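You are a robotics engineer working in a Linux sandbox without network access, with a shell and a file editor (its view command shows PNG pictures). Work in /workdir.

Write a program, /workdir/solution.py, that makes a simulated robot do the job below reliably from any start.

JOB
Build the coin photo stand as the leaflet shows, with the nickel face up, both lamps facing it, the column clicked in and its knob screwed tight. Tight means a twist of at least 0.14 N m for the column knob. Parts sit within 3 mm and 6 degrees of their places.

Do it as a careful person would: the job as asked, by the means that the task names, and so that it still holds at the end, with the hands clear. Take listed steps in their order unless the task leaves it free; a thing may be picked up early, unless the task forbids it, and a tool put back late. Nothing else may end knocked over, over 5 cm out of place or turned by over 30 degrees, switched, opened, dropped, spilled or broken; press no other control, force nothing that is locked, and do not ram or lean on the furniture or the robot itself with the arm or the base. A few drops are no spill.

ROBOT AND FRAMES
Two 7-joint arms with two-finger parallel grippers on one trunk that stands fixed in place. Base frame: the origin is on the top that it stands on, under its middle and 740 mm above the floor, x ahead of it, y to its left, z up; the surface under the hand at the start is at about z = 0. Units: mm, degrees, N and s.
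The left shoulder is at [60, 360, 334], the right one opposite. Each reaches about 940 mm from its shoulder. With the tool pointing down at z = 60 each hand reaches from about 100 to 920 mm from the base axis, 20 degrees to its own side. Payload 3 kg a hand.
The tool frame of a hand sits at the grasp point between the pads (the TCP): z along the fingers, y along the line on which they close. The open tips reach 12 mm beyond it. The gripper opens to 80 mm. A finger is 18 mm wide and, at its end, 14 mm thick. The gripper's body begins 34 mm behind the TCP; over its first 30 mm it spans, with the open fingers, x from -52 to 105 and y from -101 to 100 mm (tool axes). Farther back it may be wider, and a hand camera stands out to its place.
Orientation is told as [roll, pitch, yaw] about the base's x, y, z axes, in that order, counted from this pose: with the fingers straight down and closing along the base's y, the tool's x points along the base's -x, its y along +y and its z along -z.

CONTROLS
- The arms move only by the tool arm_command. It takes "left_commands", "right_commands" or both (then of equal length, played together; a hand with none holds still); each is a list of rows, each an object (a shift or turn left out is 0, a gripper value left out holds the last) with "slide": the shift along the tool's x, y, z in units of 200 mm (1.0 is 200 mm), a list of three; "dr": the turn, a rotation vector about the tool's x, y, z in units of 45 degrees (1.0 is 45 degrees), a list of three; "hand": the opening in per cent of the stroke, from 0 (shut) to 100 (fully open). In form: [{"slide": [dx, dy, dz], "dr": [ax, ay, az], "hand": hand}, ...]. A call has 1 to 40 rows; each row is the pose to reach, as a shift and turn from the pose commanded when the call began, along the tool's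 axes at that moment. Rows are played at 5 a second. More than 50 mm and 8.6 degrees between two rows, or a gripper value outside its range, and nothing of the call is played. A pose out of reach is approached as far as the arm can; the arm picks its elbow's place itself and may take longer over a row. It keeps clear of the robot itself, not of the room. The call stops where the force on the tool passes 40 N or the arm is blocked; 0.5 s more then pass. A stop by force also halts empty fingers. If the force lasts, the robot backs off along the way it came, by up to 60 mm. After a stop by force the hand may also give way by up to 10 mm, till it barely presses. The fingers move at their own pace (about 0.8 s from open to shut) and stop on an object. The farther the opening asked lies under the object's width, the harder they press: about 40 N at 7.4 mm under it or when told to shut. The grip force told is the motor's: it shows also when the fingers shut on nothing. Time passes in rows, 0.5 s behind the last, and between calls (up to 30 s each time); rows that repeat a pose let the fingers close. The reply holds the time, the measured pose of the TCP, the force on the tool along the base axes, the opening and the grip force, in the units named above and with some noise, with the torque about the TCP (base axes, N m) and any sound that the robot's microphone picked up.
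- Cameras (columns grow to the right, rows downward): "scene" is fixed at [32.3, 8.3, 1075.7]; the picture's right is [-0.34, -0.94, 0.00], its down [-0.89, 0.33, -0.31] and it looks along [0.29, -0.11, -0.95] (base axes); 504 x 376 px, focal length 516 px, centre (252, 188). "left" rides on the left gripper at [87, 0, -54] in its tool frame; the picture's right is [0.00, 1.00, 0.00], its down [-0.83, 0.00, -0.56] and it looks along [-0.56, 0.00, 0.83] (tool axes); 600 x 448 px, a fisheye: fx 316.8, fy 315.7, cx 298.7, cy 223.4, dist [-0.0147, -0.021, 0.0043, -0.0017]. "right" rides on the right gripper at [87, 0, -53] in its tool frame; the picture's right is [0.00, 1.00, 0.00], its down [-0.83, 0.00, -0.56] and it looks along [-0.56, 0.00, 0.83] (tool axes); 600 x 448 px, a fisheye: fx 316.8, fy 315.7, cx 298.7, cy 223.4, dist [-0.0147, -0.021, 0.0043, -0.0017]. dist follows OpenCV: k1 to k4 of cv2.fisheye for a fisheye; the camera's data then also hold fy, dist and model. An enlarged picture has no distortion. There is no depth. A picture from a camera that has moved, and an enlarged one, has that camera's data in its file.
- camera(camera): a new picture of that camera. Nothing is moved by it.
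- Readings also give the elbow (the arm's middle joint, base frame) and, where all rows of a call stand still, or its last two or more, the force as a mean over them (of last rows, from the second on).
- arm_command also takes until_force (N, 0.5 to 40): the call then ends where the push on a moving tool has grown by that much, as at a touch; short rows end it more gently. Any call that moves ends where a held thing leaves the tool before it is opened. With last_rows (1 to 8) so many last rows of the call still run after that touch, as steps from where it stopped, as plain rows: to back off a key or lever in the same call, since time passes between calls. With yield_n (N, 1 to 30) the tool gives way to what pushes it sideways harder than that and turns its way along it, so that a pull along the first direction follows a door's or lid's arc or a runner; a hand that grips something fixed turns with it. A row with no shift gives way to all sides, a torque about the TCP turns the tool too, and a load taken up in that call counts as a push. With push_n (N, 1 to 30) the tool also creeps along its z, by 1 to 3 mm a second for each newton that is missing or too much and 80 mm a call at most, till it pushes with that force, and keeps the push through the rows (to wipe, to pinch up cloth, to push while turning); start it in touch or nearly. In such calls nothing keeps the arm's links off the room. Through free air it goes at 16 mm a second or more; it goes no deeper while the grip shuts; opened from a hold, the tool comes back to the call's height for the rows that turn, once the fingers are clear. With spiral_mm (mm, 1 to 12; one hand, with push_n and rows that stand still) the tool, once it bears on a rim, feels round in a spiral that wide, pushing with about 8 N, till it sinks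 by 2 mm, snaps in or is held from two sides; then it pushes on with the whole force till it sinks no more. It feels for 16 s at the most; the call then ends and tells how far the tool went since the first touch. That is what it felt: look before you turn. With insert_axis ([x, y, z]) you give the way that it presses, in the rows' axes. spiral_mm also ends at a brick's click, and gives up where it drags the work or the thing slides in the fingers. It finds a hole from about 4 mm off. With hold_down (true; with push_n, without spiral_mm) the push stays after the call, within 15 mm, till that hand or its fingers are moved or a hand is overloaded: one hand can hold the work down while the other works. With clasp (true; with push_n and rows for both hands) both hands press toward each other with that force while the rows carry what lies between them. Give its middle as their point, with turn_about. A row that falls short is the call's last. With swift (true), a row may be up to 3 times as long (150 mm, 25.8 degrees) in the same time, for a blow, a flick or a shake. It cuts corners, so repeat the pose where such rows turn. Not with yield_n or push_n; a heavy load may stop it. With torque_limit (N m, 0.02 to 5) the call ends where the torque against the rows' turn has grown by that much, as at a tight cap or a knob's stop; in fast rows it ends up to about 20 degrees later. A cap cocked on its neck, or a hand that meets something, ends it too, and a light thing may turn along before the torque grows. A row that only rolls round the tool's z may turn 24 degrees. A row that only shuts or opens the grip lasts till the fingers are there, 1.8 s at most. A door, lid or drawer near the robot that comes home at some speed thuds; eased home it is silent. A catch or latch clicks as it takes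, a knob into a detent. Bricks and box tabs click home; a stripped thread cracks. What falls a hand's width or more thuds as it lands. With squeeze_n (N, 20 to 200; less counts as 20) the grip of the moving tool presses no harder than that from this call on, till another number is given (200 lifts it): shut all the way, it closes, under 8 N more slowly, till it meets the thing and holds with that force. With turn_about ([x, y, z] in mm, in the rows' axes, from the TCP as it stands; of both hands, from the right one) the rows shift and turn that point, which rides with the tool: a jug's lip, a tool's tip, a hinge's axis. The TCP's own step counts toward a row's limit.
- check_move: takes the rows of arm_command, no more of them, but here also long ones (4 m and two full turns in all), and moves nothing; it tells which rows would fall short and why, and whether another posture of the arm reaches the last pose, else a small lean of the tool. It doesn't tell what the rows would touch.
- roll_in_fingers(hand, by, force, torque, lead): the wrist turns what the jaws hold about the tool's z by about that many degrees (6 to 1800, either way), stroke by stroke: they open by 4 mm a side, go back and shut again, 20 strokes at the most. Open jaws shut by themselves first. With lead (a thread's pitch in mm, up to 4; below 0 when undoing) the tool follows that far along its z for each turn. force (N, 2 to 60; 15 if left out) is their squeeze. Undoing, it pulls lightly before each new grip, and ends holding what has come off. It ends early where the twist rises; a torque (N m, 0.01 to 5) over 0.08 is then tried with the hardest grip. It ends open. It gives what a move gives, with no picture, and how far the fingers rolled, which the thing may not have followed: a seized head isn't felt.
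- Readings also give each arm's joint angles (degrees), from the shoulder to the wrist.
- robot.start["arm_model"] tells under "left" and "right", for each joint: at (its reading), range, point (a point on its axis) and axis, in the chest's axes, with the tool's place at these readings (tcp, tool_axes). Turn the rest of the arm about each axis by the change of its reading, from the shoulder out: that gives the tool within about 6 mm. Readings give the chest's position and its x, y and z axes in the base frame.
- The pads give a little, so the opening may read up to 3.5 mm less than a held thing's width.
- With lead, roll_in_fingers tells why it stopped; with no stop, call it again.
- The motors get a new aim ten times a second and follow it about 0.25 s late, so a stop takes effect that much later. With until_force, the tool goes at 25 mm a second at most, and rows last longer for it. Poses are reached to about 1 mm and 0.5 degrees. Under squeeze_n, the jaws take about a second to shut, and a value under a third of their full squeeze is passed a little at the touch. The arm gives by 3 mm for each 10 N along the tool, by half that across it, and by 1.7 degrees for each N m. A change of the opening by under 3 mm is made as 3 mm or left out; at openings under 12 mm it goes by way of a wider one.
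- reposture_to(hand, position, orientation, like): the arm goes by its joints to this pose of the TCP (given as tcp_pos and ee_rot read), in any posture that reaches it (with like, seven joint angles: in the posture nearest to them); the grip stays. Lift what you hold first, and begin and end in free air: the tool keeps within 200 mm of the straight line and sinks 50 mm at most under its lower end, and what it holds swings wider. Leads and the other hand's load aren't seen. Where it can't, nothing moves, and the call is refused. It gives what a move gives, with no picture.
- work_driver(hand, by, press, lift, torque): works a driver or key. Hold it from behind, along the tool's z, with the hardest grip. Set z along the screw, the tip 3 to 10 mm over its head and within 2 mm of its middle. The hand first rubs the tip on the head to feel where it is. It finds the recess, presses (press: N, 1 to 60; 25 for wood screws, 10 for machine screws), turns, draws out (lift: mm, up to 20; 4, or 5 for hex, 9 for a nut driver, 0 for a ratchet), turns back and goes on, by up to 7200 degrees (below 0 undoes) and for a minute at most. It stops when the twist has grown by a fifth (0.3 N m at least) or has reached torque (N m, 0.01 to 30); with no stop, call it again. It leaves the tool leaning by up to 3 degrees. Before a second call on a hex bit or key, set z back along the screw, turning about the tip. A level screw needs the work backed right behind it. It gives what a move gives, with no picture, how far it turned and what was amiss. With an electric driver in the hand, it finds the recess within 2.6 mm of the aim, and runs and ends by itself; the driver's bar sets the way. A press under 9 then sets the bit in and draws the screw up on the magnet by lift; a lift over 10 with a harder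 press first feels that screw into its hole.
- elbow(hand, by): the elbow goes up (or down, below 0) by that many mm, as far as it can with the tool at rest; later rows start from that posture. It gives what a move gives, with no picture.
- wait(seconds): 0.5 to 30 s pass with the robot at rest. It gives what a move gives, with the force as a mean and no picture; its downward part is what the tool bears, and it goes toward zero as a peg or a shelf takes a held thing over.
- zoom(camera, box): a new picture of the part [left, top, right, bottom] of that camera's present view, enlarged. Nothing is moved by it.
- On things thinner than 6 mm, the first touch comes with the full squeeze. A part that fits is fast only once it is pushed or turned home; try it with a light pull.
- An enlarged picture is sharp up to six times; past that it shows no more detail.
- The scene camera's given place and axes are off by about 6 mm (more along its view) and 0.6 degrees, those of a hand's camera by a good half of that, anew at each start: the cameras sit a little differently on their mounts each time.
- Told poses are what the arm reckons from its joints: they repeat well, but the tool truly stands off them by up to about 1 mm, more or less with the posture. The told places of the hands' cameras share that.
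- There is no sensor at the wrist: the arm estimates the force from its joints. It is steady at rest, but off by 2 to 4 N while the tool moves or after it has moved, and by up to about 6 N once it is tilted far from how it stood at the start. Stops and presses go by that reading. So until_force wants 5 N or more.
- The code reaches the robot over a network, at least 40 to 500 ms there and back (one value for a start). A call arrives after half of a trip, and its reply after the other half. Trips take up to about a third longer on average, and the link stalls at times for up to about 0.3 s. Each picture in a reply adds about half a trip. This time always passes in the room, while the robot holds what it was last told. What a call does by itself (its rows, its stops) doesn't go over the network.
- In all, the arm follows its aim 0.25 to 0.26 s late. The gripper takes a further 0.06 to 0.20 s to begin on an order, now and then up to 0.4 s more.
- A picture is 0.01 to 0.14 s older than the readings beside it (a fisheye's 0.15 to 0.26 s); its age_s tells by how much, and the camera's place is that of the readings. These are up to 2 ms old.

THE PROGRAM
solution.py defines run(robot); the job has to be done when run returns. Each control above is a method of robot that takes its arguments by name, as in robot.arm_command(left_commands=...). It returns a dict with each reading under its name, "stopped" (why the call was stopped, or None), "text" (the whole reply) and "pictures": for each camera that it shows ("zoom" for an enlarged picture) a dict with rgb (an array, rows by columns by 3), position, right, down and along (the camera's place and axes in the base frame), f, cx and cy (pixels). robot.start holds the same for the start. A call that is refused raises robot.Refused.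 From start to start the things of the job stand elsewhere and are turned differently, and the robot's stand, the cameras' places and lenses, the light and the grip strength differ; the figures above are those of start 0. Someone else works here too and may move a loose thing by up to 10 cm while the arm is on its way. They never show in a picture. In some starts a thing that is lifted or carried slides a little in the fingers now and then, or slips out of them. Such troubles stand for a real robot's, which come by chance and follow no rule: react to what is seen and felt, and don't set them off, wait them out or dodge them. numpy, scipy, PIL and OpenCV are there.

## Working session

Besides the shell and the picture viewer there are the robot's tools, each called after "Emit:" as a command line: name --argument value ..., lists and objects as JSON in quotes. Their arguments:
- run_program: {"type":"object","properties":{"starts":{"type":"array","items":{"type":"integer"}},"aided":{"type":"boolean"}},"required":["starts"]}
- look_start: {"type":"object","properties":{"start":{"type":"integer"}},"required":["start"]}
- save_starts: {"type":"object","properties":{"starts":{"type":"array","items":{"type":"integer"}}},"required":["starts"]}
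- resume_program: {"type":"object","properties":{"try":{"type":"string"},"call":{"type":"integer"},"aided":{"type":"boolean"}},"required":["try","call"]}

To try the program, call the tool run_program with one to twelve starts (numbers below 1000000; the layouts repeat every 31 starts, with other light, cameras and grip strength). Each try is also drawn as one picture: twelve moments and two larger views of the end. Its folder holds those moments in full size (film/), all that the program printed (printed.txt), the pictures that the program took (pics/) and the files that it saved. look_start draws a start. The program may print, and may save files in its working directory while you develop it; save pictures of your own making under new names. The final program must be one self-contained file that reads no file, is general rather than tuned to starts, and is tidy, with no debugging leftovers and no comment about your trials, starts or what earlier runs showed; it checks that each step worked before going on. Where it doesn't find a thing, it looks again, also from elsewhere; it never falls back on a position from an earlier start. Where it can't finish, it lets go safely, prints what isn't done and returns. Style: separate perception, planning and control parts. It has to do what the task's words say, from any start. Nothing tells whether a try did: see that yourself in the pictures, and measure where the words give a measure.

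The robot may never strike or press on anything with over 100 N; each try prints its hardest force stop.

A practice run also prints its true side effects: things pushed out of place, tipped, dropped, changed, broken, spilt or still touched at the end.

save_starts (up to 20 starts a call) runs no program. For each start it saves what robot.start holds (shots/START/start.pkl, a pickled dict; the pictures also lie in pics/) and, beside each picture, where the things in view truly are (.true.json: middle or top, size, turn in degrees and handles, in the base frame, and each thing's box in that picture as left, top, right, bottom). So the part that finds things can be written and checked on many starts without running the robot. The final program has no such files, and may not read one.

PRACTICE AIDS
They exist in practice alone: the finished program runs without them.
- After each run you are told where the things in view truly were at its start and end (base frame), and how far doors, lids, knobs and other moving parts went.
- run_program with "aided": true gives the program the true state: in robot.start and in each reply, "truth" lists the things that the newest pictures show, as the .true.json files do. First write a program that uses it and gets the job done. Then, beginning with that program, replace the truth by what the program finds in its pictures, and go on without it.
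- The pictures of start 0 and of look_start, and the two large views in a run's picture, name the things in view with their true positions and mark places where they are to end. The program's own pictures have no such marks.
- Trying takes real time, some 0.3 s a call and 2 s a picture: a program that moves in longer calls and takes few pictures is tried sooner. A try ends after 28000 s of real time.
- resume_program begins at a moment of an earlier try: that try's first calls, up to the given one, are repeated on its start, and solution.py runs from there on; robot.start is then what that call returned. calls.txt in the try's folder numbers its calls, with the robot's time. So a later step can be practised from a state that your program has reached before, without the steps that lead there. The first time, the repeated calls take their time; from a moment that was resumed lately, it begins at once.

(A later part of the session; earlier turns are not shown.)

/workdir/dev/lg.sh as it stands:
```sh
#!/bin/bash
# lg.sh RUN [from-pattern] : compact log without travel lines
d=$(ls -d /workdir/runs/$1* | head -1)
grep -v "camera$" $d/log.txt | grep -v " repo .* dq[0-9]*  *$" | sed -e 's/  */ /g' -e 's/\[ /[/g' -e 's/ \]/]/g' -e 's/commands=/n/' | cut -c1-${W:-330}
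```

Emit:
run_program --starts '[8,1,2,3]'

```text
start 8: the program ran to its end; ended at 802 s after 497 calls; force stops 0; side effects: none; picture: runs/016_start8/film.png
truly, at the start (base frame, mm): photo stand base middle [320.0, 67.0, 20.0], turned -175.0 degrees; coin stage middle [236.0, 221.0, 18.0], turned 59.0 degrees; nickel capsule middle [243.0, 315.0, 13.0], turned 45.0 degrees; diffuser tube middle [356.0, 277.0, 28.0], turned -169.0 degrees; plug-in lamp middle [261.0, 419.0, 36.0], turned 3.0 degrees; plug-in lamp middle [310.0, 192.0, 44.0], turned 154.0 degrees; height spacer middle [160.0, -81.0, 38.0], turned 180.0 degrees; camera arm middle [318.0, -130.0, 18.0], turned 177.0 degrees; macro camera middle [349.0, -308.0, 49.0], turned 60.0 degrees; square column middle [405.0, -155.0, 80.0], turned -90.0 degrees; column knob middle [242.0, -308.0, 18.0], turned -14.0 degrees; photo stand leaflet middle [628.0, 51.0, 133.0], turned -83.0 degrees; stage parts board middle [335.0, 295.0, 11.0], turned -90.0 degrees; camera parts board middle [335.0, -220.0, 14.0], turned -90.0 degrees
truly, at the end (base frame, mm): photo stand base middle [320.0, 67.0, 20.0], turned -175.0 degrees; coin stage middle [319.0, 88.0, 28.0], turned -40.0 degrees; nickel capsule middle [319.0, 88.0, 39.0], turned 8.0 degrees; diffuser tube middle [318.0, 89.0, 44.0], turned 60.0 degrees; plug-in lamp middle [253.0, 84.0, 46.0], turned 95.0 degrees; plug-in lamp middle [384.0, 95.0, 46.0], turned -85.0 degrees; height spacer middle [325.0, 13.0, 78.0], turned -175.0 degrees; camera arm middle [322.0, 52.0, 125.0], turned -176.0 degrees; macro camera middle [319.0, 88.0, 130.0], turned 79.0 degrees; column knob middle [325.0, 12.0, 146.0], turned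 53.0 degrees
The stand is built.

start 1: the program ran to its end; ended at 700 s after 510 calls; force stops 0; side effects: none; picture: runs/016_start1/film.png
truly, at the start (base frame, mm): photo stand base middle [301.0, 36.0, 20.0], turned 121.0 degrees; coin stage middle [288.0, 214.0, 18.0], turned 144.0 degrees; nickel capsule middle [260.0, 371.0, 13.0], turned -147.0 degrees; diffuser tube middle [381.0, 258.0, 28.0], turned 14.0 degrees; plug-in lamp middle [206.0, 303.0, 36.0], turned 176.0 degrees; plug-in lamp middle [501.0, 402.0, 8.0], turned 110.0 degrees; height spacer middle [522.0, -289.0, 16.0], turned -90.0 degrees; camera arm middle [333.0, -170.0, 18.0], turned 9.0 degrees; macro camera middle [335.0, -325.0, 49.0], turned 41.0 degrees; square column middle [405.0, -155.0, 80.0], turned -90.0 degrees; column knob middle [259.0, -321.0, 18.0], turned -178.0 degrees; camera parts board middle [335.0, -220.0, 14.0], turned -90.0 degrees; photo stand leaflet middle [620.0, 0.0, 133.0], turned -83.0 degrees; stage parts board middle [335.0, 295.0, 11.0], turned -90.0 degrees
truly, at the end (base frame, mm): photo stand base middle [301.0, 36.0, 20.0], turned 121.0 degrees; coin stage middle [320.0, 47.0, 28.0], turned 129.0 degrees; nickel capsule middle [319.0, 47.0, 39.0], turned 34.0 degrees; diffuser tube middle [320.0, 48.0, 44.0], turned 60.0 degrees; plug-in lamp middle [286.0, 104.0, 46.0], turned 31.0 degrees; plug-in lamp middle [354.0, -10.0, 46.0], turned -149.0 degrees; height spacer middle [522.0, -289.0, 16.0], turned -90.0 degrees; camera arm middle [333.0, -170.0, 18.0], turned 9.0 degrees; macro camera middle [335.0, -325.0, 49.0], turned 41.0 degrees; square column middle [405.0, -155.0, 80.0], turned -90.0 degrees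; column knob middle [259.0, -321.0, 18.0], turned -178.0 degrees
Not fitted: column, spacer, camera arm, knob, macro camera

start 2: the program ran to its end; ended at 1329 s after 795 calls; force stops 0; side effects: none; picture: runs/016_start2/film.png
truly, at the start (base frame, mm): photo stand base middle [318.0, 35.0, 20.0], turned 38.0 degrees; coin stage middle [286.0, 270.0, 18.0], turned -85.0 degrees; nickel capsule middle [231.0, 353.0, 13.0], turned 71.0 degrees; diffuser tube middle [353.0, 241.0, 28.0], turned 89.0 degrees; plug-in lamp middle [233.0, 470.0, 18.0], turned 178.0 degrees; plug-in lamp middle [440.0, 408.0, 36.0], turned -179.0 degrees; height spacer middle [273.0, -168.0, 46.0], turned -157.0 degrees; camera arm middle [327.0, -201.0, 18.0], turned -2.0 degrees; macro camera middle [349.0, -301.0, 49.0], turned -1.0 degrees; square column middle [404.0, -169.0, 80.0], turned -92.0 degrees; column knob middle [219.0, -227.0, 18.0], turned -116.0 degrees; photo stand leaflet middle [573.0, -17.0, 133.0], turned -89.0 degrees; stage parts board middle [335.0, 295.0, 11.0], turned -90.0 degrees; camera parts board middle [331.0, -231.0, 14.0], turned -92.0 degrees
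truly, at the end (base frame, mm): photo stand base middle [317.0, 35.0, 20.0], turned 38.0 degrees; coin stage middle [331.0, 17.0, 28.0], turned -46.0 degrees; nickel capsule middle [330.0, 17.0, 39.0], turned -40.0 degrees; diffuser tube middle [330.0, 17.0, 44.0], turned 97.0 degrees; plug-in lamp middle [279.0, -23.0, 46.0], turned 128.0 degrees; plug-in lamp middle [383.0, 58.0, 46.0], turned -52.0 degrees; height spacer middle [283.0, 78.0, 78.0], turned 38.0 degrees; camera arm middle [327.0, -201.0, 18.0], turned -2.0 degrees; macro camera middle [349.0, -301.0, 49.0], turned -1.0 degrees; square column middle [283.0, 78.0, 78.0], turned -52.0 degrees; column knob middle [219.0, -227.0, 18.0], turned -115.0 degrees
Not fitted: camera arm, knob, macro camera

start 3: the program ran to its end; ended at 1627 s after 976 calls; force stops 4, the hardest at 87 N; side effects: none; picture: runs/016_start3/film.png
truly, at the start (base frame, mm): photo stand base middle [290.0, -156.0, 20.0], turned 94.0 degrees; coin stage middle [303.0, 33.0, 18.0], turned 150.0 degrees; nickel capsule middle [207.0, 229.0, 5.0], turned -112.0 degrees; diffuser tube middle [402.0, 49.0, 28.0], turned -63.0 degrees; plug-in lamp middle [311.0, 183.0, 44.0], turned -84.0 degrees; plug-in lamp middle [508.0, 175.0, 18.0], turned 176.0 degrees; height spacer middle [320.0, -522.0, 46.0], turned 28.0 degrees; camera arm middle [320.0, -328.0, 18.0], turned -124.0 degrees; macro camera middle [514.0, -430.0, 19.0], turned 115.0 degrees; square column middle [405.0, -355.0, 80.0], turned -90.0 degrees; column knob middle [232.0, -497.0, 18.0], turned -12.0 degrees; photo stand leaflet middle [616.0, -95.0, 133.0], turned -101.0 degrees; camera parts board middle [335.0, -420.0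, 14.0], turned -90.0 degrees; stage parts board middle [335.0, 95.0, 11.0], turned -90.0 degrees
truly, at the end (base frame, mm): photo stand base middle [253.0, -143.0, 20.0], turned 91.0 degrees; coin stage middle [275.0, -143.0, 28.0], turned 136.0 degrees; nickel capsule middle [275.0, -143.0, 39.0], turned 97.0 degrees; diffuser tube middle [274.0, -143.0, 44.0], turned -152.0 degrees; plug-in lamp middle [276.0, -209.0, 46.0], turned -178.0 degrees; plug-in lamp middle [273.0, -77.0, 46.0], turned 1.0 degrees; height spacer middle [204.0, -128.0, 83.0], turned 92.0 degrees; camera arm middle [250.0, -111.0, 119.0], turned 93.0 degrees; macro camera middle [510.0, -430.0, 20.0], turned 117.0 degrees; square column middle [208.0, -120.0, 103.0], turned -88.0 degrees; column knob middle [217.0, -95.0, 165.0], turned -26.0 degrees
Not fitted: macro camera
```

```bash
cd /workdir; ls runs | tail -8; for s in 8 1 2 3; do echo == $s; grep "real time" runs/016_start$s/log.txt; grep -cE "SETBACK" runs/016_start$s/log.txt; done; W=260 dev/lg.sh 016_start8 | grep -E "#|push_n|roll|STOP|REFUSED" | head -150
```

```text
012_start8
013_start8
014_start8
015_start8
016_start1
016_start2
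016_start3
016_start8
== 8
   # real time 996.59 cpu 73.62
1
== 1
   # real time 690.48 cpu 84.78
10
== 2
   # real time 1361.79 cpu 125.54
16
== 3
   # real time 1840.64 cpu 202.13
13
 # found leaflet 0.66 [601.83 47.02 132.86] [0.45 0.05 0.89]
 # found stage parts board 0.68 [334.56 294.16 10.65] [-0. 0. 1.]
 # found camera parts board 0.74 [335.31 -221.1 12.41] [-0. -0. 1.]
 # found camera arm 0.96 [318.13 -130.98 18.38] [0.03 0. 1.]
 # found spacer 0.67 [160.11 -82.08 37.43] [0. 0.01 1.]
 # found coin stage 0.76 [236.35 220.13 16.6] [-0.01 0.01 1.]
 # found column 0.78 [405.35 -155.41 78.43] [0. -0. 1.]
 # found macro camera 0.71 [349.42 -309.17 48.32] [-0. 0.01 1.]
 # found diffuser tube 0.53 [356.68 276.21 27.35] [0.01 -0.01 1.]
 # found nickel capsule 0.66 [243.43 314.43 12.43] [0.09 -0.06 0.99]
 # found knob 0.59 [242.39 -309.22 16.92] [-0.01 -0.02 1.]
 # found lamp 0.55 [310.51 191.63 43.75] [-0. 0. 1.]
 # found lamp 0.47 [261.7 417.51 34.42] [-0. 0.01 1.]
 # == coin stage 0
 # inspect 0.79 [-0.34 0.18 0.07]
 # plan right 3.03 tilts 0.0 0.07 seat
 # inspect 0.79 [0.34 0.11 0.09]
 # held 0.8 [0.14 0.18 -0.33 0.04 1.02 0.]
 # base 0.78 [-0.12 -0.35 -0.03 0.07 0.03 0.06]
 # held 0.77 [0.11 -0.37 0.27 -0.05 0.01 0.]
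 # base 0.77 [-0.31 0.11 -0.18 0.01 -0.01 -0.02]
 # miss [-0.27 0.04 -0.]
107 t168 arm_ r n8 il_force=9 [319.4 89.6 37.8] [0. -1. 95.] w 46.9 g 30.1 F [1.4 -0.9 -0.6] M [-0.06 0.23 0.06] STOP 
 # down [-0.01 -0.77 0.05 -0.23 0.1 -0.18]
 # gap [-0.01 -0.77 0.05 -0.23 0.1 -0.18]
 # gap [-0.01 -0.77 0.05 -0.23 0.1 -0.18]
 # gap [-0.01 -0.77 0.05 -0.23 0.1 -0.18]
 # gap [-0.01 -0.77 0.05 -0.23 0.1 -0.18]
 # gap [-0.01 -0.77 0.05 -0.23 0.1 -0.18]
 # seated 0.79 [0.08 -0.12 0.39 0.53 -0.47 0.]
 # == nickel capsule 0
 # inspect 0.8 [-0.41 0.32 -0.05]
 # plan right 4.79 tilts 0.0 0.04 seat
 # inspect 0.23 [3.32 -1.09 2.58]
 # SETBACK the nickel capsule is not where it was
 # == nickel capsule 1
 # found nickel capsule 0.56 [299.25 352.63 12.69] [0. -0.02 1.]
 # inspect 0.89 [0.14 0.1 0.32]
 # plan right 4.35 tilts 0.0 0.04 seat
 # inspect 0.79 [-0.77 0.4 -0.05]
 # held 0.74 [-1.51 0.05 2.19 -0.19 0.27 -0.]
 # base 0.74 [0.41 0. 0.23 -0.01 -0.01 0.05]
 # held 0.76 [-0.27 -0.45 0.46 0.24 -0.73 0.]
 # base 0.77 [-0.35 -0.05 -0.04 -0.01 -0. -0.03]
 # miss [-0.02 -0.4 -0.]
168 t243 arm_ r n7 il_force=9 [319.8 88.4 52.4] [-0. 0. 110.] w 28.4 g 23.3 F [-0.3 -0.2 -1.] M [0. 0.04 0.18] STOP 
 # down [0.12 -0.05 -1.33 -0.1 -0.06 -0.2]
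 # gap [0.12 -0.05 -1.33 -0.1 -0.06 -0.2]
 # gap [0.12 -0.05 -1.33 -0.1 -0.06 -0.2]
 # gap [0.12 -0.05 -1.33 -0.1 -0.06 -0.2]
 # gap [0.12 -0.05 -1.33 -0.1 -0.06 -0.2]
 # gap [0.12 -0.05 -1.33 -0.1 -0.06 -0.2]
 # seated 0.82 [-0.26 0.41 -1.7 -0.13 -0.43 -0.]
 # == diffuser tube 0
 # inspect 0.9 [0.57 0.8 0.06]
 # plan right 1.13 tilts 0.01 0.05 seat
 # inspect 0.85 [-0.69 -0.96 0.14]
 # held 0.79 [-0.49 0.09 0.47 -0.12 0.27 -0.]
 # base 0.75 [0.33 0.12 -0.04 -0. 0.02 0.05]
 # held 0.8 [-0.32 0.03 0.05 0.02 -0.01 -0.]
 # base 0.75 [0.12 -0.22 -0.08 0.02 0.03 -0.]
 # miss [-0.43 0.33 -0.]
205 t286 arm_ r n2 il_force=11 [319.6 88.8 54.2] [-0. -0. 110.] w 55.8 g 18.8 F [0.9 -1.9 -1.3] M [0.19 0.23 0.04] STOP 
 # down [0.55 0.28 -0.39 -0.11 0.04 -0.24]
 # gap [0.55 0.28 -0.39 -0.11 0.04 -0.24]
 # gap [0.55 0.28 -0.39 -0.11 0.04 -0.24]
 # gap [0.55 0.28 -0.39 -0.11 0.04 -0.24]
 # gap [0.55 0.28 -0.39 -0.11 0.04 -0.24]
 # gap [0.55 0.28 -0.39 -0.11 0.04 -0.24]
 # seated 0.85 [-0.02 0.12 -0.38 -0.02 0.08 -0.]
 # == lamp 0
 # inspect 0.82 [0.26 0.29 -0.24]
 # plan right 1.06 tilts 0.01 0.02 seat
 # inspect 0.69 [-0.65 -0.41 -0.22]
 # held 0.59 [0.7 -0.6 -0.24 -0.14 -1.36 0.1]
 # base 0.71 [-0.61 0.35 -0.04 0.01 0.01 -0.07]
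 # held 0.63 [-0.17 0.16 -0.08 -0.31 0.09 -0.09]
 # base 0.72 [0. -0.45 0.03 0.02 0. -0.03]
 # miss [-0.5 0.2 -0.]
244 t333 arm_ r n2 il_force=11 [385.7 95.2 66.8] [-0. 1. 5.] w 36.0 g 29.6 F [-0.9 -2.1 1.2] M [0.34 0.15 0.28] STOP 
 # down [-0.16 -0.58 0.1 -0.17 0.01 -0.14]
 # gap [-0.16 -0.58 0.1 -0.17 0.01 -0.14]
 # gap [-0.16 -0.58 0.1 -0.17 0.01 -0.14]
 # gap [-0.16 -0.58 0.1 -0.17 0.01 -0.14]
 # gap [-0.16 -0.58 0.1 -0.17 0.01 -0.14]
 # gap [-0.16 -0.58 0.1 -0.17 0.01 -0.14]
 # seated 0.63 [-0.1 0.88 -1.33 1.13 -0.05 -0.24]
 # == lamp 0
 # inspect 0.7 [0.33 0.33 0.12]
 # plan right 6.43 tilts 15.01 14.99 seat
 # inspect 0.77 [-0.22 -0.49 0.04]
 # held 0.48 [-5.19 -0.9 16.01 0.8 5.11 -0.17]
 # base 0.76 [0.36 0.44 -0.14 -0.04 -0.01 -0.1]
 # held 0.62 [-0.77 0.48 2.8 0.77 -1.39 0.14]
 # base 0.75 [-0.16 -0.12 -0.21 0. -0.01 0.06]
 # miss [-0.39 0.34 -0.]
283 t380 arm_ r n9 il_force=9 [251.1 83.4 104.1] [2. 11. 5.] w 35.0 g 30.1 F [0.5 -2.5 0.4] M [0.29 0.13 0.07] STOP 
 # down [-0.1 0.41 17.54 -0.03 -0.05 -0.04]
 # gap [-0.1 0.41 17.54 -0.03 -0.05 -0.04]
285 t384 arm_ r n8 push_n=14 [251.5 83.7 104.2] [2. 11. 5.] w 35.0 g 30.0 F [-1.3 -5.9 14.6] M [0.15 0.06 -0.06] 
 # gap [-0.23 0.96 17.65 0.07 -0.15 -0.12]
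 # held 0.74 [0.94 0.08 4.85 0.47 -3.36 -0.15]
 # base 0.73 [0.23 0.07 0.03 0.01 0.01 -0.03]
 # gap [-0.18 3.6 13.36 3.43 -0.51 0.]
290 t390 arm_ r n8 push_n=14 piral_mm=3 [249.3 83.3 90.5] [2. 11. 5.] w 35.0 g 29.2 F [0.9 -1. -0.1] M [0.13 0.22 0.05] STOP the right tool went since the first touch: [-2.2, -0.9, -13.7] stopped in row 8 (right hand): it sank and bears again, or is held from 
 # gap [-0.32 1.36 -0.34 3.44 -0.12 -0.09]
 # seated 0.78 [0.22 -0.03 0.15 0. -0.02 -0.05]
 # == column 0
 # inspect 0.78 [0.18 0.28 0.06]
 # plan right 1.52 tilts 0.01 0.01 seat
 # inspect 0.8 [0.2 -0.54 0.04]
 # held 0.65 [0.87 -0.14 -0.47 0.08 -0.29 -0.11]
 # base 0.75 [0.07 0.23 0.68 -0.01 -0.01 0.01]
 # held 0.65 [0.63 -0.31 -0.14 -0.02 -0.18 -0.01]
 # base 0.77 [0.13 0.14 -0.1 0.01 0. -0.04]
 # miss [0.56 0.27 -0.]
326 t432 arm_ r n7 il_force=11 [326.4 12.7 123.5] [-0. 1. 4.] w 20.1 g 30.2 F [-1.5 -2.1 2.1] M [-0.01 -0.07 0.01] STOP 
 # down [-0.03 0.34 1.3 -0.05 0.01 -0.1]
 # gap [-0.03 0.34 1.3 -0.05 0.01 -0.1]
 # gap [-0.03 0.34 1.3 -0.05 0.01 -0.1]
 # gap [-0.03 0.34 1.3 -0.05 0.01 -0.1]
 # gap [-0.03 0.34 1.3 -0.05 0.01 -0.1]
 # gap [-0.03 0.34 1.3 -0.05 0.01 -0.1]
328 t436 arm_ r n8 push_n=30 [326.2 12.8 121.9] [0. 0. 5.] w 20.1 g 29.8 F [-8.1 -11.7 29.2] M [0.09 0.04 0.13] heard: snap
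 # seated 0.66 [-0.87 0.1 -0.91 -0.06 0.7 -0.7]
 # == spacer 0
338 reposture_to REFUSED it found no way there; nothing moved {'position': [311.0, 157.0, 642.0], 'orientation': [46.0, 18.0, -97.0], 'like': [27.0, -57.0, 17.0, 132.0, -23.0, 71.0, -63.0]}
 # inspect 0.79 [-0.89 -0.35 -0.26]
 # plan left 6.25 tilts 0.01 0.02 seat
 # inspect 0.78 [0.65 -0.55 -0.12]
 # held 0.79 [-0.48 -0.09 0.55 0.23 0.38 -0.21]
 # base 0.58 [-0.26 -0.53 -0.03 -0.04 -0.04 0.19]
 # held 0.78 [-0.17 0.63 0.23 -0.03 -0.02 -0.07]
 # base 0.62 [0.04 0.51 -0.05 0.01 0. 0.01]
 # miss [0.19 0.26 -0.]
373 t498 arm_ l n23 il_force=11 [325.3 12.6 116.9] [0. -0. -175.] w 31.4 g 29.3 F [1.6 -0.1 0.4] M [0.08 0.21 0.01] STOP 
 # down [0.93 0.31 -1.39 -0.09 0. -0.2]
 # gap [0.93 0.31 -1.39 -0.09 0. -0.2]
 # gap [0.93 0.31 -1.39 -0.09 0. -0.2]
 # gap [0.93 0.31 -1.39 -0.09 0. -0.2]
 # gap [0.93 0.31 -1.39 -0.09 0. -0.2]
 # gap [0.93 0.31 -1.39 -0.09 0. -0.2]
 # seated 0.75 [0.05 -0.17 -1.55 0.04 0.71 -0.04]
 # == camera arm 0
 # inspect 0.77 [-0.2 -0.04 -0.25]
 # plan left 1.84 tilts 0.0 0.05 seat
 # inspect 0.72 [1.45 -0.72 -0.09]
 # held 0.69 [-1.03 0.48 1.41 0.28 -0.04 -0.05]
 # base 0.57 [-0.11 0.2 -0.24 0.02 0.02 -0.12]
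 # held 0.7 [0.59 0.45 -0.2 0.09 -0.04 0.]
```

```bash
cd /workdir && W=420 dev/lg.sh 016_start8 | grep -E "#|push_n|roll|STOP|REFUSED" | uniq | awk '/== camera arm/{f=1} f' | head -70
```

```text
 # == camera arm 0
 # inspect 0.77 [-0.2 -0.04 -0.25]
 # plan left 1.84 tilts 0.0 0.05 seat
 # inspect 0.72 [1.45 -0.72 -0.09]
 # held 0.69 [-1.03 0.48 1.41 0.28 -0.04 -0.05]
 # base 0.57 [-0.11 0.2 -0.24 0.02 0.02 -0.12]
 # held 0.7 [0.59 0.45 -0.2 0.09 -0.04 0.]
 # base 0.59 [-0.24 -0.27 0.13 0.01 -0.01 0.02]
 # miss [-0.33 -0.16 -0.]
410 t540 arm_ l n4 il_force=11 [323.8 30.6 130.6] [0. -0. -85.] w 43.6 g 30.2 F [2.2 -0.3 2.2] M [0.1 0.16 0.14] STOP 
 # down [-0.55 0.27 -0.91 0.15 0.16 0.05]
 # gap [-0.55 0.27 -0.91 0.15 0.16 0.05]
 # seated 0.74 [-0.15 0.78 -1.86 2.23 -0.39 -0.35]
 # == knob 0
 # inspect 0.61 [0.64 -0.28 -0.]
 # plan left 3.75 tilts 0.0 0.03 seat
 # inspect 0.65 [0.59 -0.16 0.01]
 # held 0.66 [0.34 0.01 0.27 0.03 -0.76 -0.]
 # base 0.56 [0.25 0.41 -0.41 -0. 0.02 -0.]
 # held 0.63 [0.37 -0.02 0.13 0.08 -0.1 0.]
 # base 0.62 [-0.1 -0.05 0.07 -0.01 0. 0.02]
 # miss [0.14 -0.56 -0.]
446 t579 arm_ l n9 il_force=9 [325.3 11.6 156.3] [0. 0. -85.] w 32.3 g 29.8 F [1.4 0.5 1.8] M [0.03 0.13 0.12] STOP 
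 # down [-0.29 0.34 6.07 0.29 -0.06 -0.07]
 # gap [-0.29 0.34 6.07 0.29 -0.06 -0.07]
448 t646 roll l by=1800 force=20 torque=0.22 lead=1.0 [325.4 12.1 152.4] [-0. 0. 124.] w 50.5 g 0.1 F [0.7 -0.2 1.1] M [0.03 0.01 0.] fingers rolled: 1050.0 strokes: 7
449 t710 roll l by=1800 force=20 torque=0.22 lead=1.0 [325.4 12.3 149.5] [-0. 0. 124.] w 50.5 g 0.2 F [1.2 -0.2 1.4] M [-0.02 0.09 -0.01] fingers rolled: 900.0 strokes: 6
450 t746 roll l by=1800 force=20 torque=0.22 lead=1.0 [325.5 12.3 148.7] [0. 0. -81.] w 50.5 g 0.0 F [2.3 0.4 1.5] M [0.11 0.25 0.04] STOP fingers rolled: 184.0 strokes: 4 stopped: the twist at the wrist rose to the torque asked for
 # seated 0.63 [-0.27 0.06 1.12 -0.27 -0.11 0.]
 # == macro camera 0
 # inspect 0.62 [0.12 -0.45 -0.03]
 # plan left 2.43 tilts 0.0 0.0 seat
 # inspect 0.65 [1.04 -0.1 -0.13]
 # held 0.7 [-0.09 0.81 0.77 0.25 -0.21 -0.]
 # base 0.66 [0.32 -0.47 0.32 0.05 -0.01 -0.12]
 # guide 0.69 [-0.58 0.66 -0.49 0.33 -0.08 -0.75]
 # held 0.69 [0.27 -0.17 -0.25 -0.09 0.81 0.01]
 # base 0.7 [0.12 0.13 0.03 -0.01 -0.01 0.02]
 # guide 0.73 [-0.42 0.91 -1.03 0.62 -0.09 -0.93]
 # miss [-0.18 -0.09 -0.]
486 t787 arm_ l n11 il_force=11 [318.7 88.3 153.6] [0. -1. -85.] w 39.6 g 30.3 F [1.4 0.8 1.2] M [0.04 0.17 -0.04] STOP 
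 # down [-0.39 -0.39 1.83 -0.12 -0.07 -0.06]
 # gap [-0.39 -0.39 1.83 -0.12 -0.07 -0.06]
488 t790 arm_ l n8 push_n=14 [319.2 88.3 153.2] [0. -1. -85.] w 39.6 g 29.7 F [-1. 5.1 14.4] M [-0.16 0.19 -0.2] 
 # gap [0.22 0.2 1.44 -0.12 -0.47 -0.26]
 # seated 0.67 [0.45 -0.13 1.6 -0.07 -0.74 -0.]
 # real time 996.59 cpu 73.62
```

```bash
cd /workdir && W=260 dev/lg.sh 016_start1 | grep -E "SETBACK|==|REFUSED|plan|found" | uniq | head -70
```

```text
 # found leaflet 0.72 [593.16 -6.1 132.95] [0.45 0.06 0.89]
 # found stage parts board 0.8 [335.72 292.78 10.16] [-0. 0. 1.]
 # found camera parts board 0.72 [335.72 -222.8 12.59] [-0. -0. 1.]
 # found camera arm 0.93 [333.46 -172.7 18.69] [-0.01 -0. 1.]
 # found spacer 0.88 [521.77 -291.35 15.46] [1. -0. 0.]
 # found coin stage 0.79 [288.63 211.5 17.46] [-0.02 0.01 1.]
 # found column 0.77 [404.84 -156.4 78.28] [0. -0.01 1.]
 # found macro camera 0.67 [334.97 -327.23 48.18] [-0. 0.01 1.]
 # found diffuser tube 0.57 [381.32 255.45 28.34] [0. -0.01 1.]
 # found nickel capsule 0.57 [259.99 368.68 12.59] [0.1 -0.03 0.99]
 # found knob 0.59 [258.9 -323.6 15.35] [0.01 -0.08 1.]
 # found lamp 0.7 [500.95 399.1 7.21] [0.94 0.33 0.02]
 # found lamp 0.69 [206.52 301.44 35.98] [0. -0.02 1.]
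 # == coin stage 0
 # plan right 2.94 tilts 0.0 0.07 seat
 # == nickel capsule 0
 # plan right 4.94 tilts 0.0 0.04 seat
 # == diffuser tube 0
 # plan right 1.07 tilts 0.01 0.04 seat
 # == lamp 0
 # plan left 12.81 tilts 45.0 45.0 [550.17 320.1 0.]
 # == lamp 1
 # plan left 0.84 tilts 0.01 0.03 seat
 # == lamp 0
 # plan right 4.88 tilts 15.0 14.98 seat
 # == column 0
 # plan right 1.55 tilts 0.02 0.0 seat
 # SETBACK the column is not where it was
 # == column 1
 # found column 0.8 [405.24 -154.8 79.1] [0.01 -0. 1.]
 # plan right 3.27 tilts 0.0 0.0 seat
 # SETBACK the column is not where it was
 # == column 2
 # found column 0.81 [405.31 -154.77 79.5] [-0. -0.01 1.]
 # plan left 1.66 tilts 0.0 0.0 seat
 # SETBACK the column is not where it was
 # == column 3
 # found column 0.8 [404.47 -154.69 78.57] [0.01 -0. 1.]
 # plan left 2.54 tilts 0.0 0.0 seat
 # SETBACK the column is not where it was
 # == column 4
 # found column 0.8 [404.51 -153.39 78.74] [0. -0.02 1.]
 # plan left 3.66 tilts 0.0 0.0 seat
 # SETBACK the column is not where it was
 # == column 5
 # found column 0.79 [404.58 -154.54 78.61] [0. -0.01 1.]
 # plan left 3.66 tilts 0.0 0.0 seat
 # SETBACK the column is not where it was
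 # == column 6
 # found column 0.8 [404.42 -154.97 78.59] [0. -0. 1.]
 # plan left 3.66 tilts 0.0 0.0 seat
 # SETBACK the column is not where it was
 # == column 7
 # found column 0.8 [404.69 -154.8 78.87] [-0. -0.01 1.]
 # SETBACK the column is not where it was
 # == column 8
 # found column 0.8 [404.4 -154.77 78.52] [0. -0. 1.]
 # plan left 3.9 tilts 15.0 15.0 seat
 # SETBACK the column is not where it was
 # == column 9
 # found column 0.8 [404.95 -154.45 78.93] [-0. -0.01 1.]
 # SETBACK the column is not where it was
507 reposture_to REFUSED it found no way there; nothing moved {'position': [279.0, 221.0, 562.0], 'orientation': [27.0, -15.0, -111.0], 'like': [21.0, -70.0, 1.0, 145.0, 15.0, 77.0, -85.0]}
```

View /workdir/runs/016_start8/film.png

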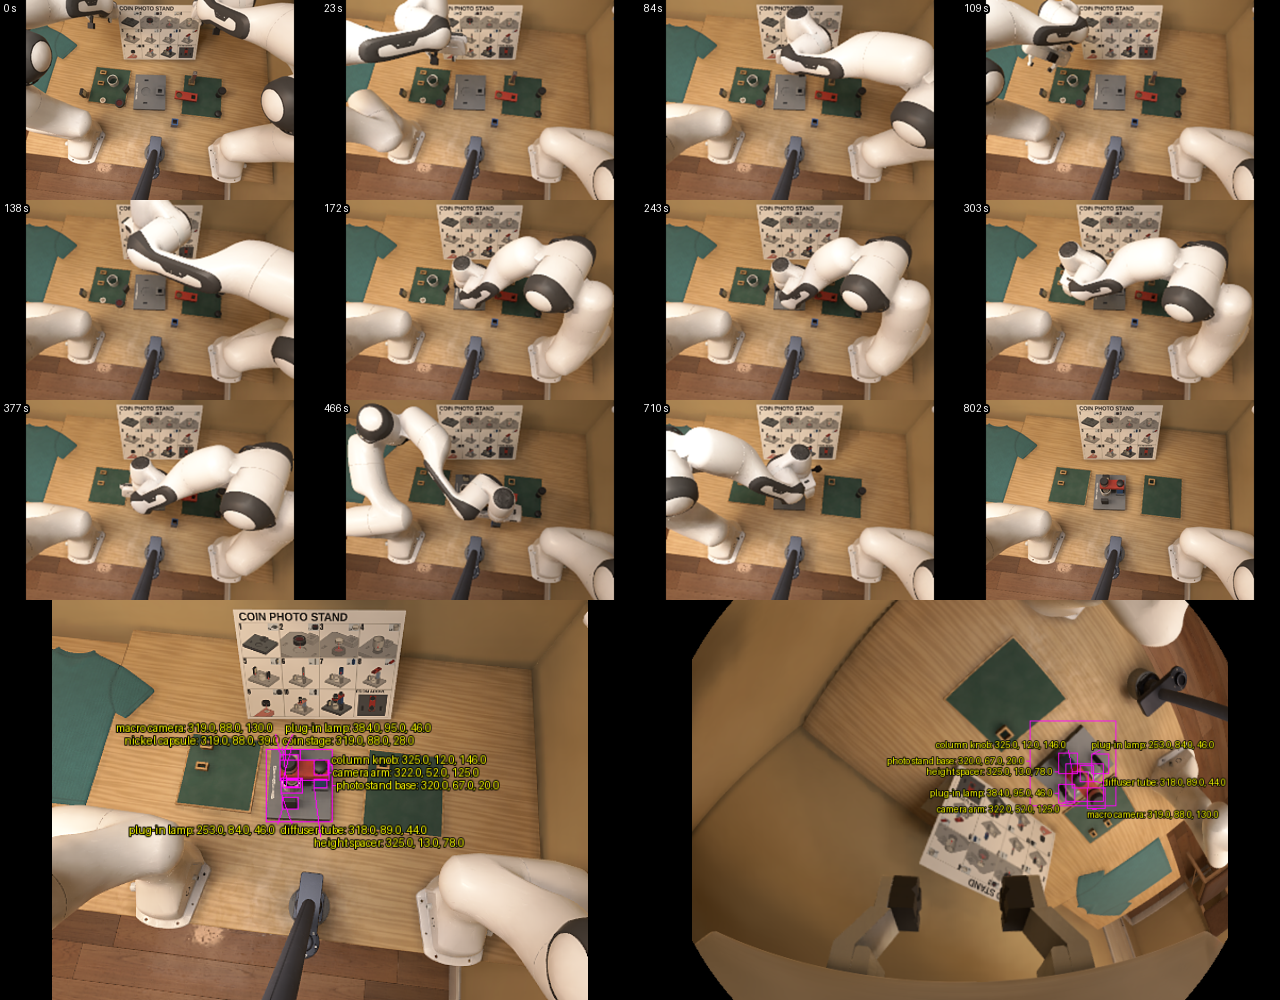

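```bash
cd /workdir && W=300 dev/lg.sh 014_start8 | tail -32; ls runs/016_start8 runs/016_start8/film; cat runs/016_start8/printed.txt
```

```text
485 t725 arm_ l n5 [324.2 12.7 178.8] [0. -0. 119.] w 46.5 g 0.1 F [1.6 0. 0.8] M [0.02 0.11 0.] 
486 t726 arm_ l n2 [324.8 12.7 219.1] [0. 0. 119.] w 46.5 g 0.1 F [2.6 0.4 -0.5] M [0.01 0.27 -0.01] 
 # check 0.69 [-0.7 -1.19 3.94 1.06 -0.2 0.]
 # plan left 0.62 2.11 True [318.03 89.45 90.36]
499 t740 arm_ l n1 [349.2 -296.7 162.8] [-0. -12. -90.] w 52.5 g 0.1 F [1.1 0.8 0.] M [0. 0.03 -0.04] 
 # pre-grasp 0.59 [0.15 0.33 -0.01 0. -0. -0.]
504 t744 arm_ l n1 [349.1 -308.5 102.2] [0. -0. -60.] w 52.5 g 0.2 F [1.3 -0.3 2.] M [0.02 0.1 0.] 
505 t746 arm_ l n6 il_force=10 [349.8 -307.8 72.4] [0. 0. -60.] w 52.5 g 0.0 F [2. -0.4 0.2] M [0.13 0.23 0.] 
506 t748 arm_ l n4 queeze_n=40.0 [349.7 -307.8 72.4] [0. 0. -60.] w 39.6 g 30.1 F [2. -0.4 0.5] M [0.11 0.22 0.] 
507 t750 arm_ l n7 [349.9 -307.4 102.4] [0. 0. -60.] w 39.6 g 29.6 F [3.1 -0.3 -0.4] M [0.09 0.23 -0.01] 
508 t750 arm_ l n1 [350.1 -307.7 131.6] [0. 0. -60.] w 39.6 g 30.3 F [2. -0.3 -1.1] M [0.04 0.25 0.07] 
 # base 0.68 [0.05 -0.36 0.06 0.03 -0.03 -0.02]
 # held 0.7 [-0.15 0.81 0.32 0.39 -0.23 -0.]
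516 t759 arm_ l n4 [317.6 90.5 207.4] [0. -0. -85.] w 39.6 g 30.0 F [1.7 0.7 0.4] M [-0.06 0.12 0.15] 
 # base 0.69 [-0.26 0.3 0.2 0. -0.02 0.01]
 # held 0.69 [0.1 0.1 -0.3 0.05 0.76 0.01]
521 t762 arm_ l n1 [317.5 90.4 205.1] [0. -0. -85.] w 39.6 g 29.4 F [2.7 2. -0.6] M [-0.15 0.23 0.02] 
 # near [-0.61 -0.33 50.3 -0.05 0.51 -0.06]
522 t763 arm_ l n1 [317.7 89.9 202.2] [0. -1. -85.] w 39.6 g 29.4 F [1.5 1. -0.3] M [-0.02 0.23 0.04] 
 # near [0.78 -0.05 47.4 0.05 -0.29 0.34]
523 t764 arm_ l n1 [317.7 89.9 200.9] [0. -1. -85.] w 39.6 g 29.6 F [1.2 1.3 0.2] M [-0.07 0.12 0.11] 
 # near [0.22 -0.17 46.09 -0.05 0.21 -0.16]
524 t767 arm_ l n9 il_force=8 [317.8 90.3 188.1] [0. -1. -85.] w 39.6 g 29.8 F [1.7 0.4 0.1] M [0.05 0.22 0.16] 
525 t770 arm_ l n13 il_force=8 [317.5 89.5 152.] [0. -1. -85.] w 39.6 g 29.8 F [2.4 -0.9 0.9] M [0.01 0.17 0.05] 
 # down [0.47 -0.2 -2.81 0.05 0.11 -0.06]
526 t772 arm_ l n8 push_n=8.0 [317.9 89.7 150.9] [1. -1. -85.] w 39.6 g 29.6 F [2.3 1.6 8.5] M [0. 0.08 0.05] 
 # pressed [0.52 0.33 -3.9 0.15 -0.09 -0.06]
527 t774 arm_ l n1 [317.8 89.8 151.4] [1. -1. -85.] w 52.8 g 0.1 F [1.6 0.3 1.] M [0.09 0.14 0.1] 
528 t776 arm_ l n5 [317.4 89.6 172.3] [1. -1. -85.] w 52.8 g 0.0 F [2.7 0.1 0.3] M [0.02 0.28 -0.1] 
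529 t777 arm_ l n2 [316.8 90.1 213.] [1. -1. -85.] w 52.8 g 0.1 F [1.3 0.6 0.7] M [-0.03 0.13 -0.03] 
 # check 0.67 [2.22 0.01 -4.46 -0.08 -2.2 0.]
 # real time 1299.6 cpu 59.65
runs/016_start8:
calls.txt
film
film.png
log.txt
pics
pics.pkl
printed.txt
solution.py
world.pkl

runs/016_start8/film:
00_0s.png
01_23s.png
02_84s.png
03_109s.png
04_138s.png
05_172s.png
06_243s.png
07_303s.png
08_377s.png
09_466s.png
10_710s.png
11_802s.png
The stand is built.
```

```bash
cd /workdir && W=220 dev/lg.sh 016_start1 | awk '/== column 0/{f=1} f' | head -40; cat src/e_track.py
```

```text
 # == column 0
294 t395 repo r [409.2 -51.1 175.4] [-8. -1. 73.] w 29.0 g 0.1 F [0. -0.3 -1.] M [0.09 -0.02 0.09] dq3 head pan, tilt: [-4.8, 62.9]
295 t398 repo r [419.5 -179.6 216.6] [0. -12. 120.] w 29.0 g 0.0 F [0. -0.6 -0.3] M [0.06 0.04 0.04] dq2 head pan, tilt: [-4.8, 62.9]
 # inspect 0.74 [-0.4 -0.12 0.01]
 # plan right 1.55 tilts 0.02 0.0 seat
299 t401 arm_ r n1 [419.6 -179.6 216.5] [0. -12. 120.] w 33.0 g 0.0 F [0. -0.5 -0.4] M [0.05 0.04 0.04] head pan, tilt: [-4.8, 62.9]
300 t404 repo r [412.6 -167.1 216.5] [5. -2. 59.] w 33.0 g 0.0 F [-0.1 -1.9 -0.4] M [0.26 -0.03 0.12] dq1 head pan, tilt: [-4.8, 62.9]
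301 t406 repo r [404.6 -154.8 213.9] [-0. 0. -1.] w 33.0 g 0.1 F [-0.4 -1. -1.5] M [0.13 -0.05 0.11] dq3 head pan, tilt: [-4.8, 62.9]
302 t407 repo r [404.6 -154.5 154.] [-0. 0. -1.] w 33.0 g 0.0 F [1. -1.4 -1.2] M [0.17 0.16 0.13] dq3 head pan, tilt: [-4.8, 62.9]
 # inspect 0.39 [-13.17 1.28 -5.05]
 # SETBACK the column is not where it was
 # == column 1
306 t411 arm_ r n9 [404.3 -154.3 194.2] [0. 0. -1.] w 33.0 g 0.0 F [-0.9 -1.7 -1.6] M [0.08 -0.14 0.16] head pan, tilt: [-4.8, 62.9]
307 t414 repo r [365.1 -85.3 218.5] [0. -12. -60.] w 33.0 g 0.1 F [0.2 -1.4 -1.9] M [0.18 -0.01 0.14] dq1 head pan, tilt: [-4.8, 62.9]
310 t418 repo r [387.6 -106.8 238.1] [-9. -0. 0.] w 33.0 g 0.1 F [0.3 -0.9 -2.] M [0.18 0.04 0.05] dq1 head pan, tilt: [-4.8, 62.9]
311 t420 repo r [410.2 -144.4 232.6] [0. 12. 60.] w 33.0 g 0.1 F [-0.2 -2.1 -1.] M [0.15 -0.04 0.12] dq3 head pan, tilt: [-4.8, 62.9]
314 t424 repo r [444.9 -143.8 226.7] [11. -2. 120.] w 33.0 g 0.1 F [0.3 -2.7 -0.4] M [0.13 0.04 0.05] dq9 head pan, tilt: [-4.8, 62.9]
315 t427 repo r [485. -154.9 218.3] [-0. -12. -180.] w 33.0 g 0.0 F [-0.4 0.2 -0.9] M [-0.12 0.05 0.05] dq22 head pan, tilt: [-4.8, 62.9]
 # found column 0.8 [405.24 -154.8 79.1] [0.01 -0. 1.]
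318 t431 repo r [430.5 -169.1 216.5] [0. -12. 150.] w 33.0 g 0.1 F [0.1 -0.9 -1.5] M [0.14 0.12 0.08] dq0 head pan, tilt: [-4.8, 62.9]
 # inspect 0.74 [-0.48 -0.5 0.37]
 # plan right 3.27 tilts 0.0 0.0 seat
322 t434 arm_ r n1 [430.6 -169. 216.5] [0. -12. 150.] w 33.0 g 0.0 F [0.3 -0.7 -1.3] M [0.11 0.14 0.09] head pan, tilt: [-4.8, 62.9]
323 t436 repo r [420. -156.9 189.7] [-2. -5. 165.] w 33.0 g 0.1 F [0. 0.3 0.3] M [0.05 -0.03 0.3] dq2 head pan, tilt: [-4.8, 62.9]
324 t438 repo r [404.9 -155.2 154.] [-0. 0. 180.] w 33.0 g 0.0 F [0.7 -1.5 -1.3] M [0.01 0.11 0.27] dq1 head pan, tilt: [-4.8, 62.9]
 # inspect 0.43 [13.15 -0.75 -3.92]
 # SETBACK the column is not where it was
 # == column 2
328 t442 arm_ r n9 [404.3 -155.3 193.9] [-0. 0. 180.] w 33.0 g 0.1 F [0.7 -1.8 -1.5] M [0.21 0.03 0.04] head pan, tilt: [-4.8, 62.9]
329 t444 repo r [438.8 -127.2 234.7] [-7. -6. -178.] w 33.0 g 0.0 F [0.8 -1.8 -0.6] M [0.22 0.14 0.01] dq1 head pan, tilt: [-4.8, 62.9]
330 t446 repo r [484.8 -155.2 218.2] [-0. -12. 180.] w 33.0 g 0.1 F [-0.2 0.1 0.6] M [-0.13 0.07 0.11] dq16 head pan, tilt: [-4.8, 62.9]
333 t449 repo r [404.8 -235.9 218.7] [-0. -12. 90.] w 33.0 g 0.0 F [0.4 0. -0.6] M [0.06 0.07 0.19] dq1 head pan, tilt: [-4.8, 62.9]
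336 t453 repo r [410.2 -195.5 226.1] [12. -0. 30.] w 33.0 g 0.1 F [-0.4 -1. -0.5] M [0.01 -0.09 -0.06] dq1 head pan, tilt: [-4.8, 62.9]
337 t456 repo r [414.2 -161.3 232.6] [-0. 12. -30.] w 33.0 g 0.1 F [0.5 -1.3 -1.5] M [0.07 0.05 0.12] dq0 head pan, tilt: [-4.8, 62.9]
 # found column 0.81 [405.31 -154.77 79.5] [-0. -0.01 1.]
340 t460 repo r [446.5 -167. 462.5] [29. 1. -19.] w 33.0 g 0.0 F [-1. -0.3 -0.4] M [0.06 -0.15 0.01] dq0 head pan, tilt: [-4.8, 62.9]
341 t462 repo r [399.7 -388.2 546.3] [14. 2. -8.] w 33.0 g 0.1 F [-0.4 -0.2 -1.] M [0.11 0. 0.08] dq1 head pan, tilt: [-4.8, 62.9]
342 t464 repo r [366.8 -360. 642.] [0. -0. 45.] w 33.0 g 0.0 F [0.7 -1.4 -1.8] M [0.04 0.05 -0.06] dq0 head pan, tilt: [-4.8, 62.9]
343 t466 repo l [213.8 174.6 569.4] [-3. 4. -116.] w 29.0 g 0.0 F [0.8 1.4 1.] M [-0.14 0.05 -0.07] dq1 head pan, tilt: [-4.8, 62.9]
344 t468 repo l [389.5 17. 477.5] [-7. -3. -163.] w 29.0 g 0.2 F [0. 1.6 -0.5] M [-0.17 0.04 -0.07] dq2 head pan, tilt: [-4.8, 62.9]


# ======================================================================================
# Perception: measuring things from near
# ======================================================================================

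SUPPORTED = 0.3


def same_poses(thing):
    """The poses that all describe a thing as it lies."""
    ends = [thing.pose]
    if thing.kind.reversible:
        ends.append(thing.pose @ about(thing.shape.centre, turn(Y, 180)))
    return [end @ twin for end in ends for twin in thing.kind.twins]


def laid_flat(thing):
    """The pose in which a thing would rest flat on the table or on a board, if it is near one."""
    kind = thing.kind
    lean, place, rest = min(((angle_between(place[2, :3], rest[2, :3]), place, rest)
                             for place in same_poses(thing) for rest in kind.rests + kind.rare_rests),
                            key=lambda option: option[0])
    rotation = align(place[:3, :3] @ rest[2, :3], Z) @ pose(rotation=place[:3, :3])
    flat = min((resting(kind, rotation, thing.centre, floor) for floor in (0, BOARD_TOP)),
               key=lambda flat: abs(transform(flat, kind.shape.centre)[2] - thing.centre[2]))
    near = lean < 9 and abs(transform(flat, kind.shape.centre)[2] - thing.centre[2]) < 5
    return flat @ inverse(place) @ thing.pose if near else None


def unroll(thing):
    """Turns a round thing about its axis till its x lies level."""
    if thing.kind.round and abs(thing.pose[2, 2]) < 0.999:
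        thing.pose = thing.pose @ turn(Z, np.degrees(np.arctan2(-thing.pose[2, 0], thing.pose[2, 1] + 1e-9)))


def measure(thing, views, blockers, slack=0.03):
    """Refines a loose thing's pose; returns the share of its edges that the views support."""
    support = fit_pose(thing, views, (3, 1.8, 1, 0.6), thing.pose, (20, 20, 4, 10, 10, 20), blockers)
    flat = laid_flat(thing)
    if flat is not None:
        level = thing.at(flat)
        level_support = fit_pose(level, views, (1.8, 1, 0.6), flat, (20, 20, 0.2, 0.05, 0.05, 20), blockers)
        if level_support > support * (1 - slack) - slack:
            thing.pose, support = level.pose, level_support
    return support


def turn_lamp_right(lamp, views, blockers):
    """Turns a lamp's model so that its bright panel is where the views show it."""
    face = np.array([(x, 8.6, z) for x in spread(-12, 12, 6) for z in spread(30, 64, 6)])
    evidence = 0.0
    for side, place in ((1, lamp.pose), (-1, lamp.pose @ turn(Z, 180))):
        points = transform(place, face)
        for view in views:
            seen = view.visible(points, blockers)
            facing = unit(view.pose[:3, 3] - points.mean(0)) @ place[:3, 1]
            if view.distortion is not None and facing > 0.15 and seen.any():
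                colours = view.sample(view.colours, view.project(points[seen]), slice(None)).mean(0)
                evidence += side * facing * seen.mean() * (1 - 2 * colours[[BLACK, FELT, PLUM]].sum())
    if evidence < 0:
        lamp.pose = lamp.pose @ turn(Z, 180)


def measure_held(part, tool, views, blockers):
    """Refines the pose of a part in the fingers, where it may have slid; returns its support."""
    axes, expected, tried = tool[:3, :3], part.pose, []
    for slid, tipped in ((0, 0), (4, 0), (9, 0), (15, 0), (2, 8), (2, -8), (3, 18), (3, -18)):
        trial = part.at(pose(-slid * way_out(tool)) @ about(tool[:3, 3], turn(axes[:, 1], tipped)) @ expected)
        support = fit_pose(trial, views, (2, 1.2, 0.7, 0.45), trial.pose, (2, 1, 2, 0.7, 3, 0.7), blockers, axes)
        tried.append((support - 0.04 * bool(tried), trial.pose))
    support, part.pose = ranked(tried)[0]
    return support


def measure_base(base, views, blockers):
    """Refines the pose of the base, which stands flat on the table; returns its support."""
    level = pose(base.pose[:3, 3] * (1, 1, 0), (align(base.pose[:3, 2], Z) @ base.pose)[:3, :3])
    return fit_pose(base, views, (3, 1.8, 1, 0.5), level, (4, 4, 0.3, 0.08, 0.08, 3), blockers)


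def is_seated(part, views, blockers):
    """Whether the views show a part where it should be, all the way down and upright."""
    tried = []
    for height in (0, part.kind.entry / 2, part.kind.entry):
        trial = part.at(shift(z=height) @ part.pose)
        support = fit_pose(trial, views, (3, 1.8, 1, 0.5), trial.pose, (0.4, 0.4, 4, 1, 1, 2), blockers)
        tried.append((support - 0.04 * bool(tried), trial))
    support, seen = ranked(tried)[0]
    note("seated", support, pose_to_twist(inverse(part.pose) @ seen.pose))
    if part.kind is LAMP:
        turn_lamp_right(seen, views, blockers)
    off = pose_to_twist(inverse(part.pose) @ seen.pose)
    return support > SUPPORTED and length(seen.centre - part.centre) < 3 and length(off[3:]) < 6


def has_left(thing, views, blockers):
    """Whether the views that show a thing's place well agree that it isn't there."""
    scores = [match(thing, view, np.zeros((1, 3)), 3, blockers, 200) for view in views
              if length(view.pose[:3, 3] - thing.centre) < 450]
    scores = [score[0] for score, share in scores if share > 0.7]
    return bool(scores) and max(scores) < 0.16
```

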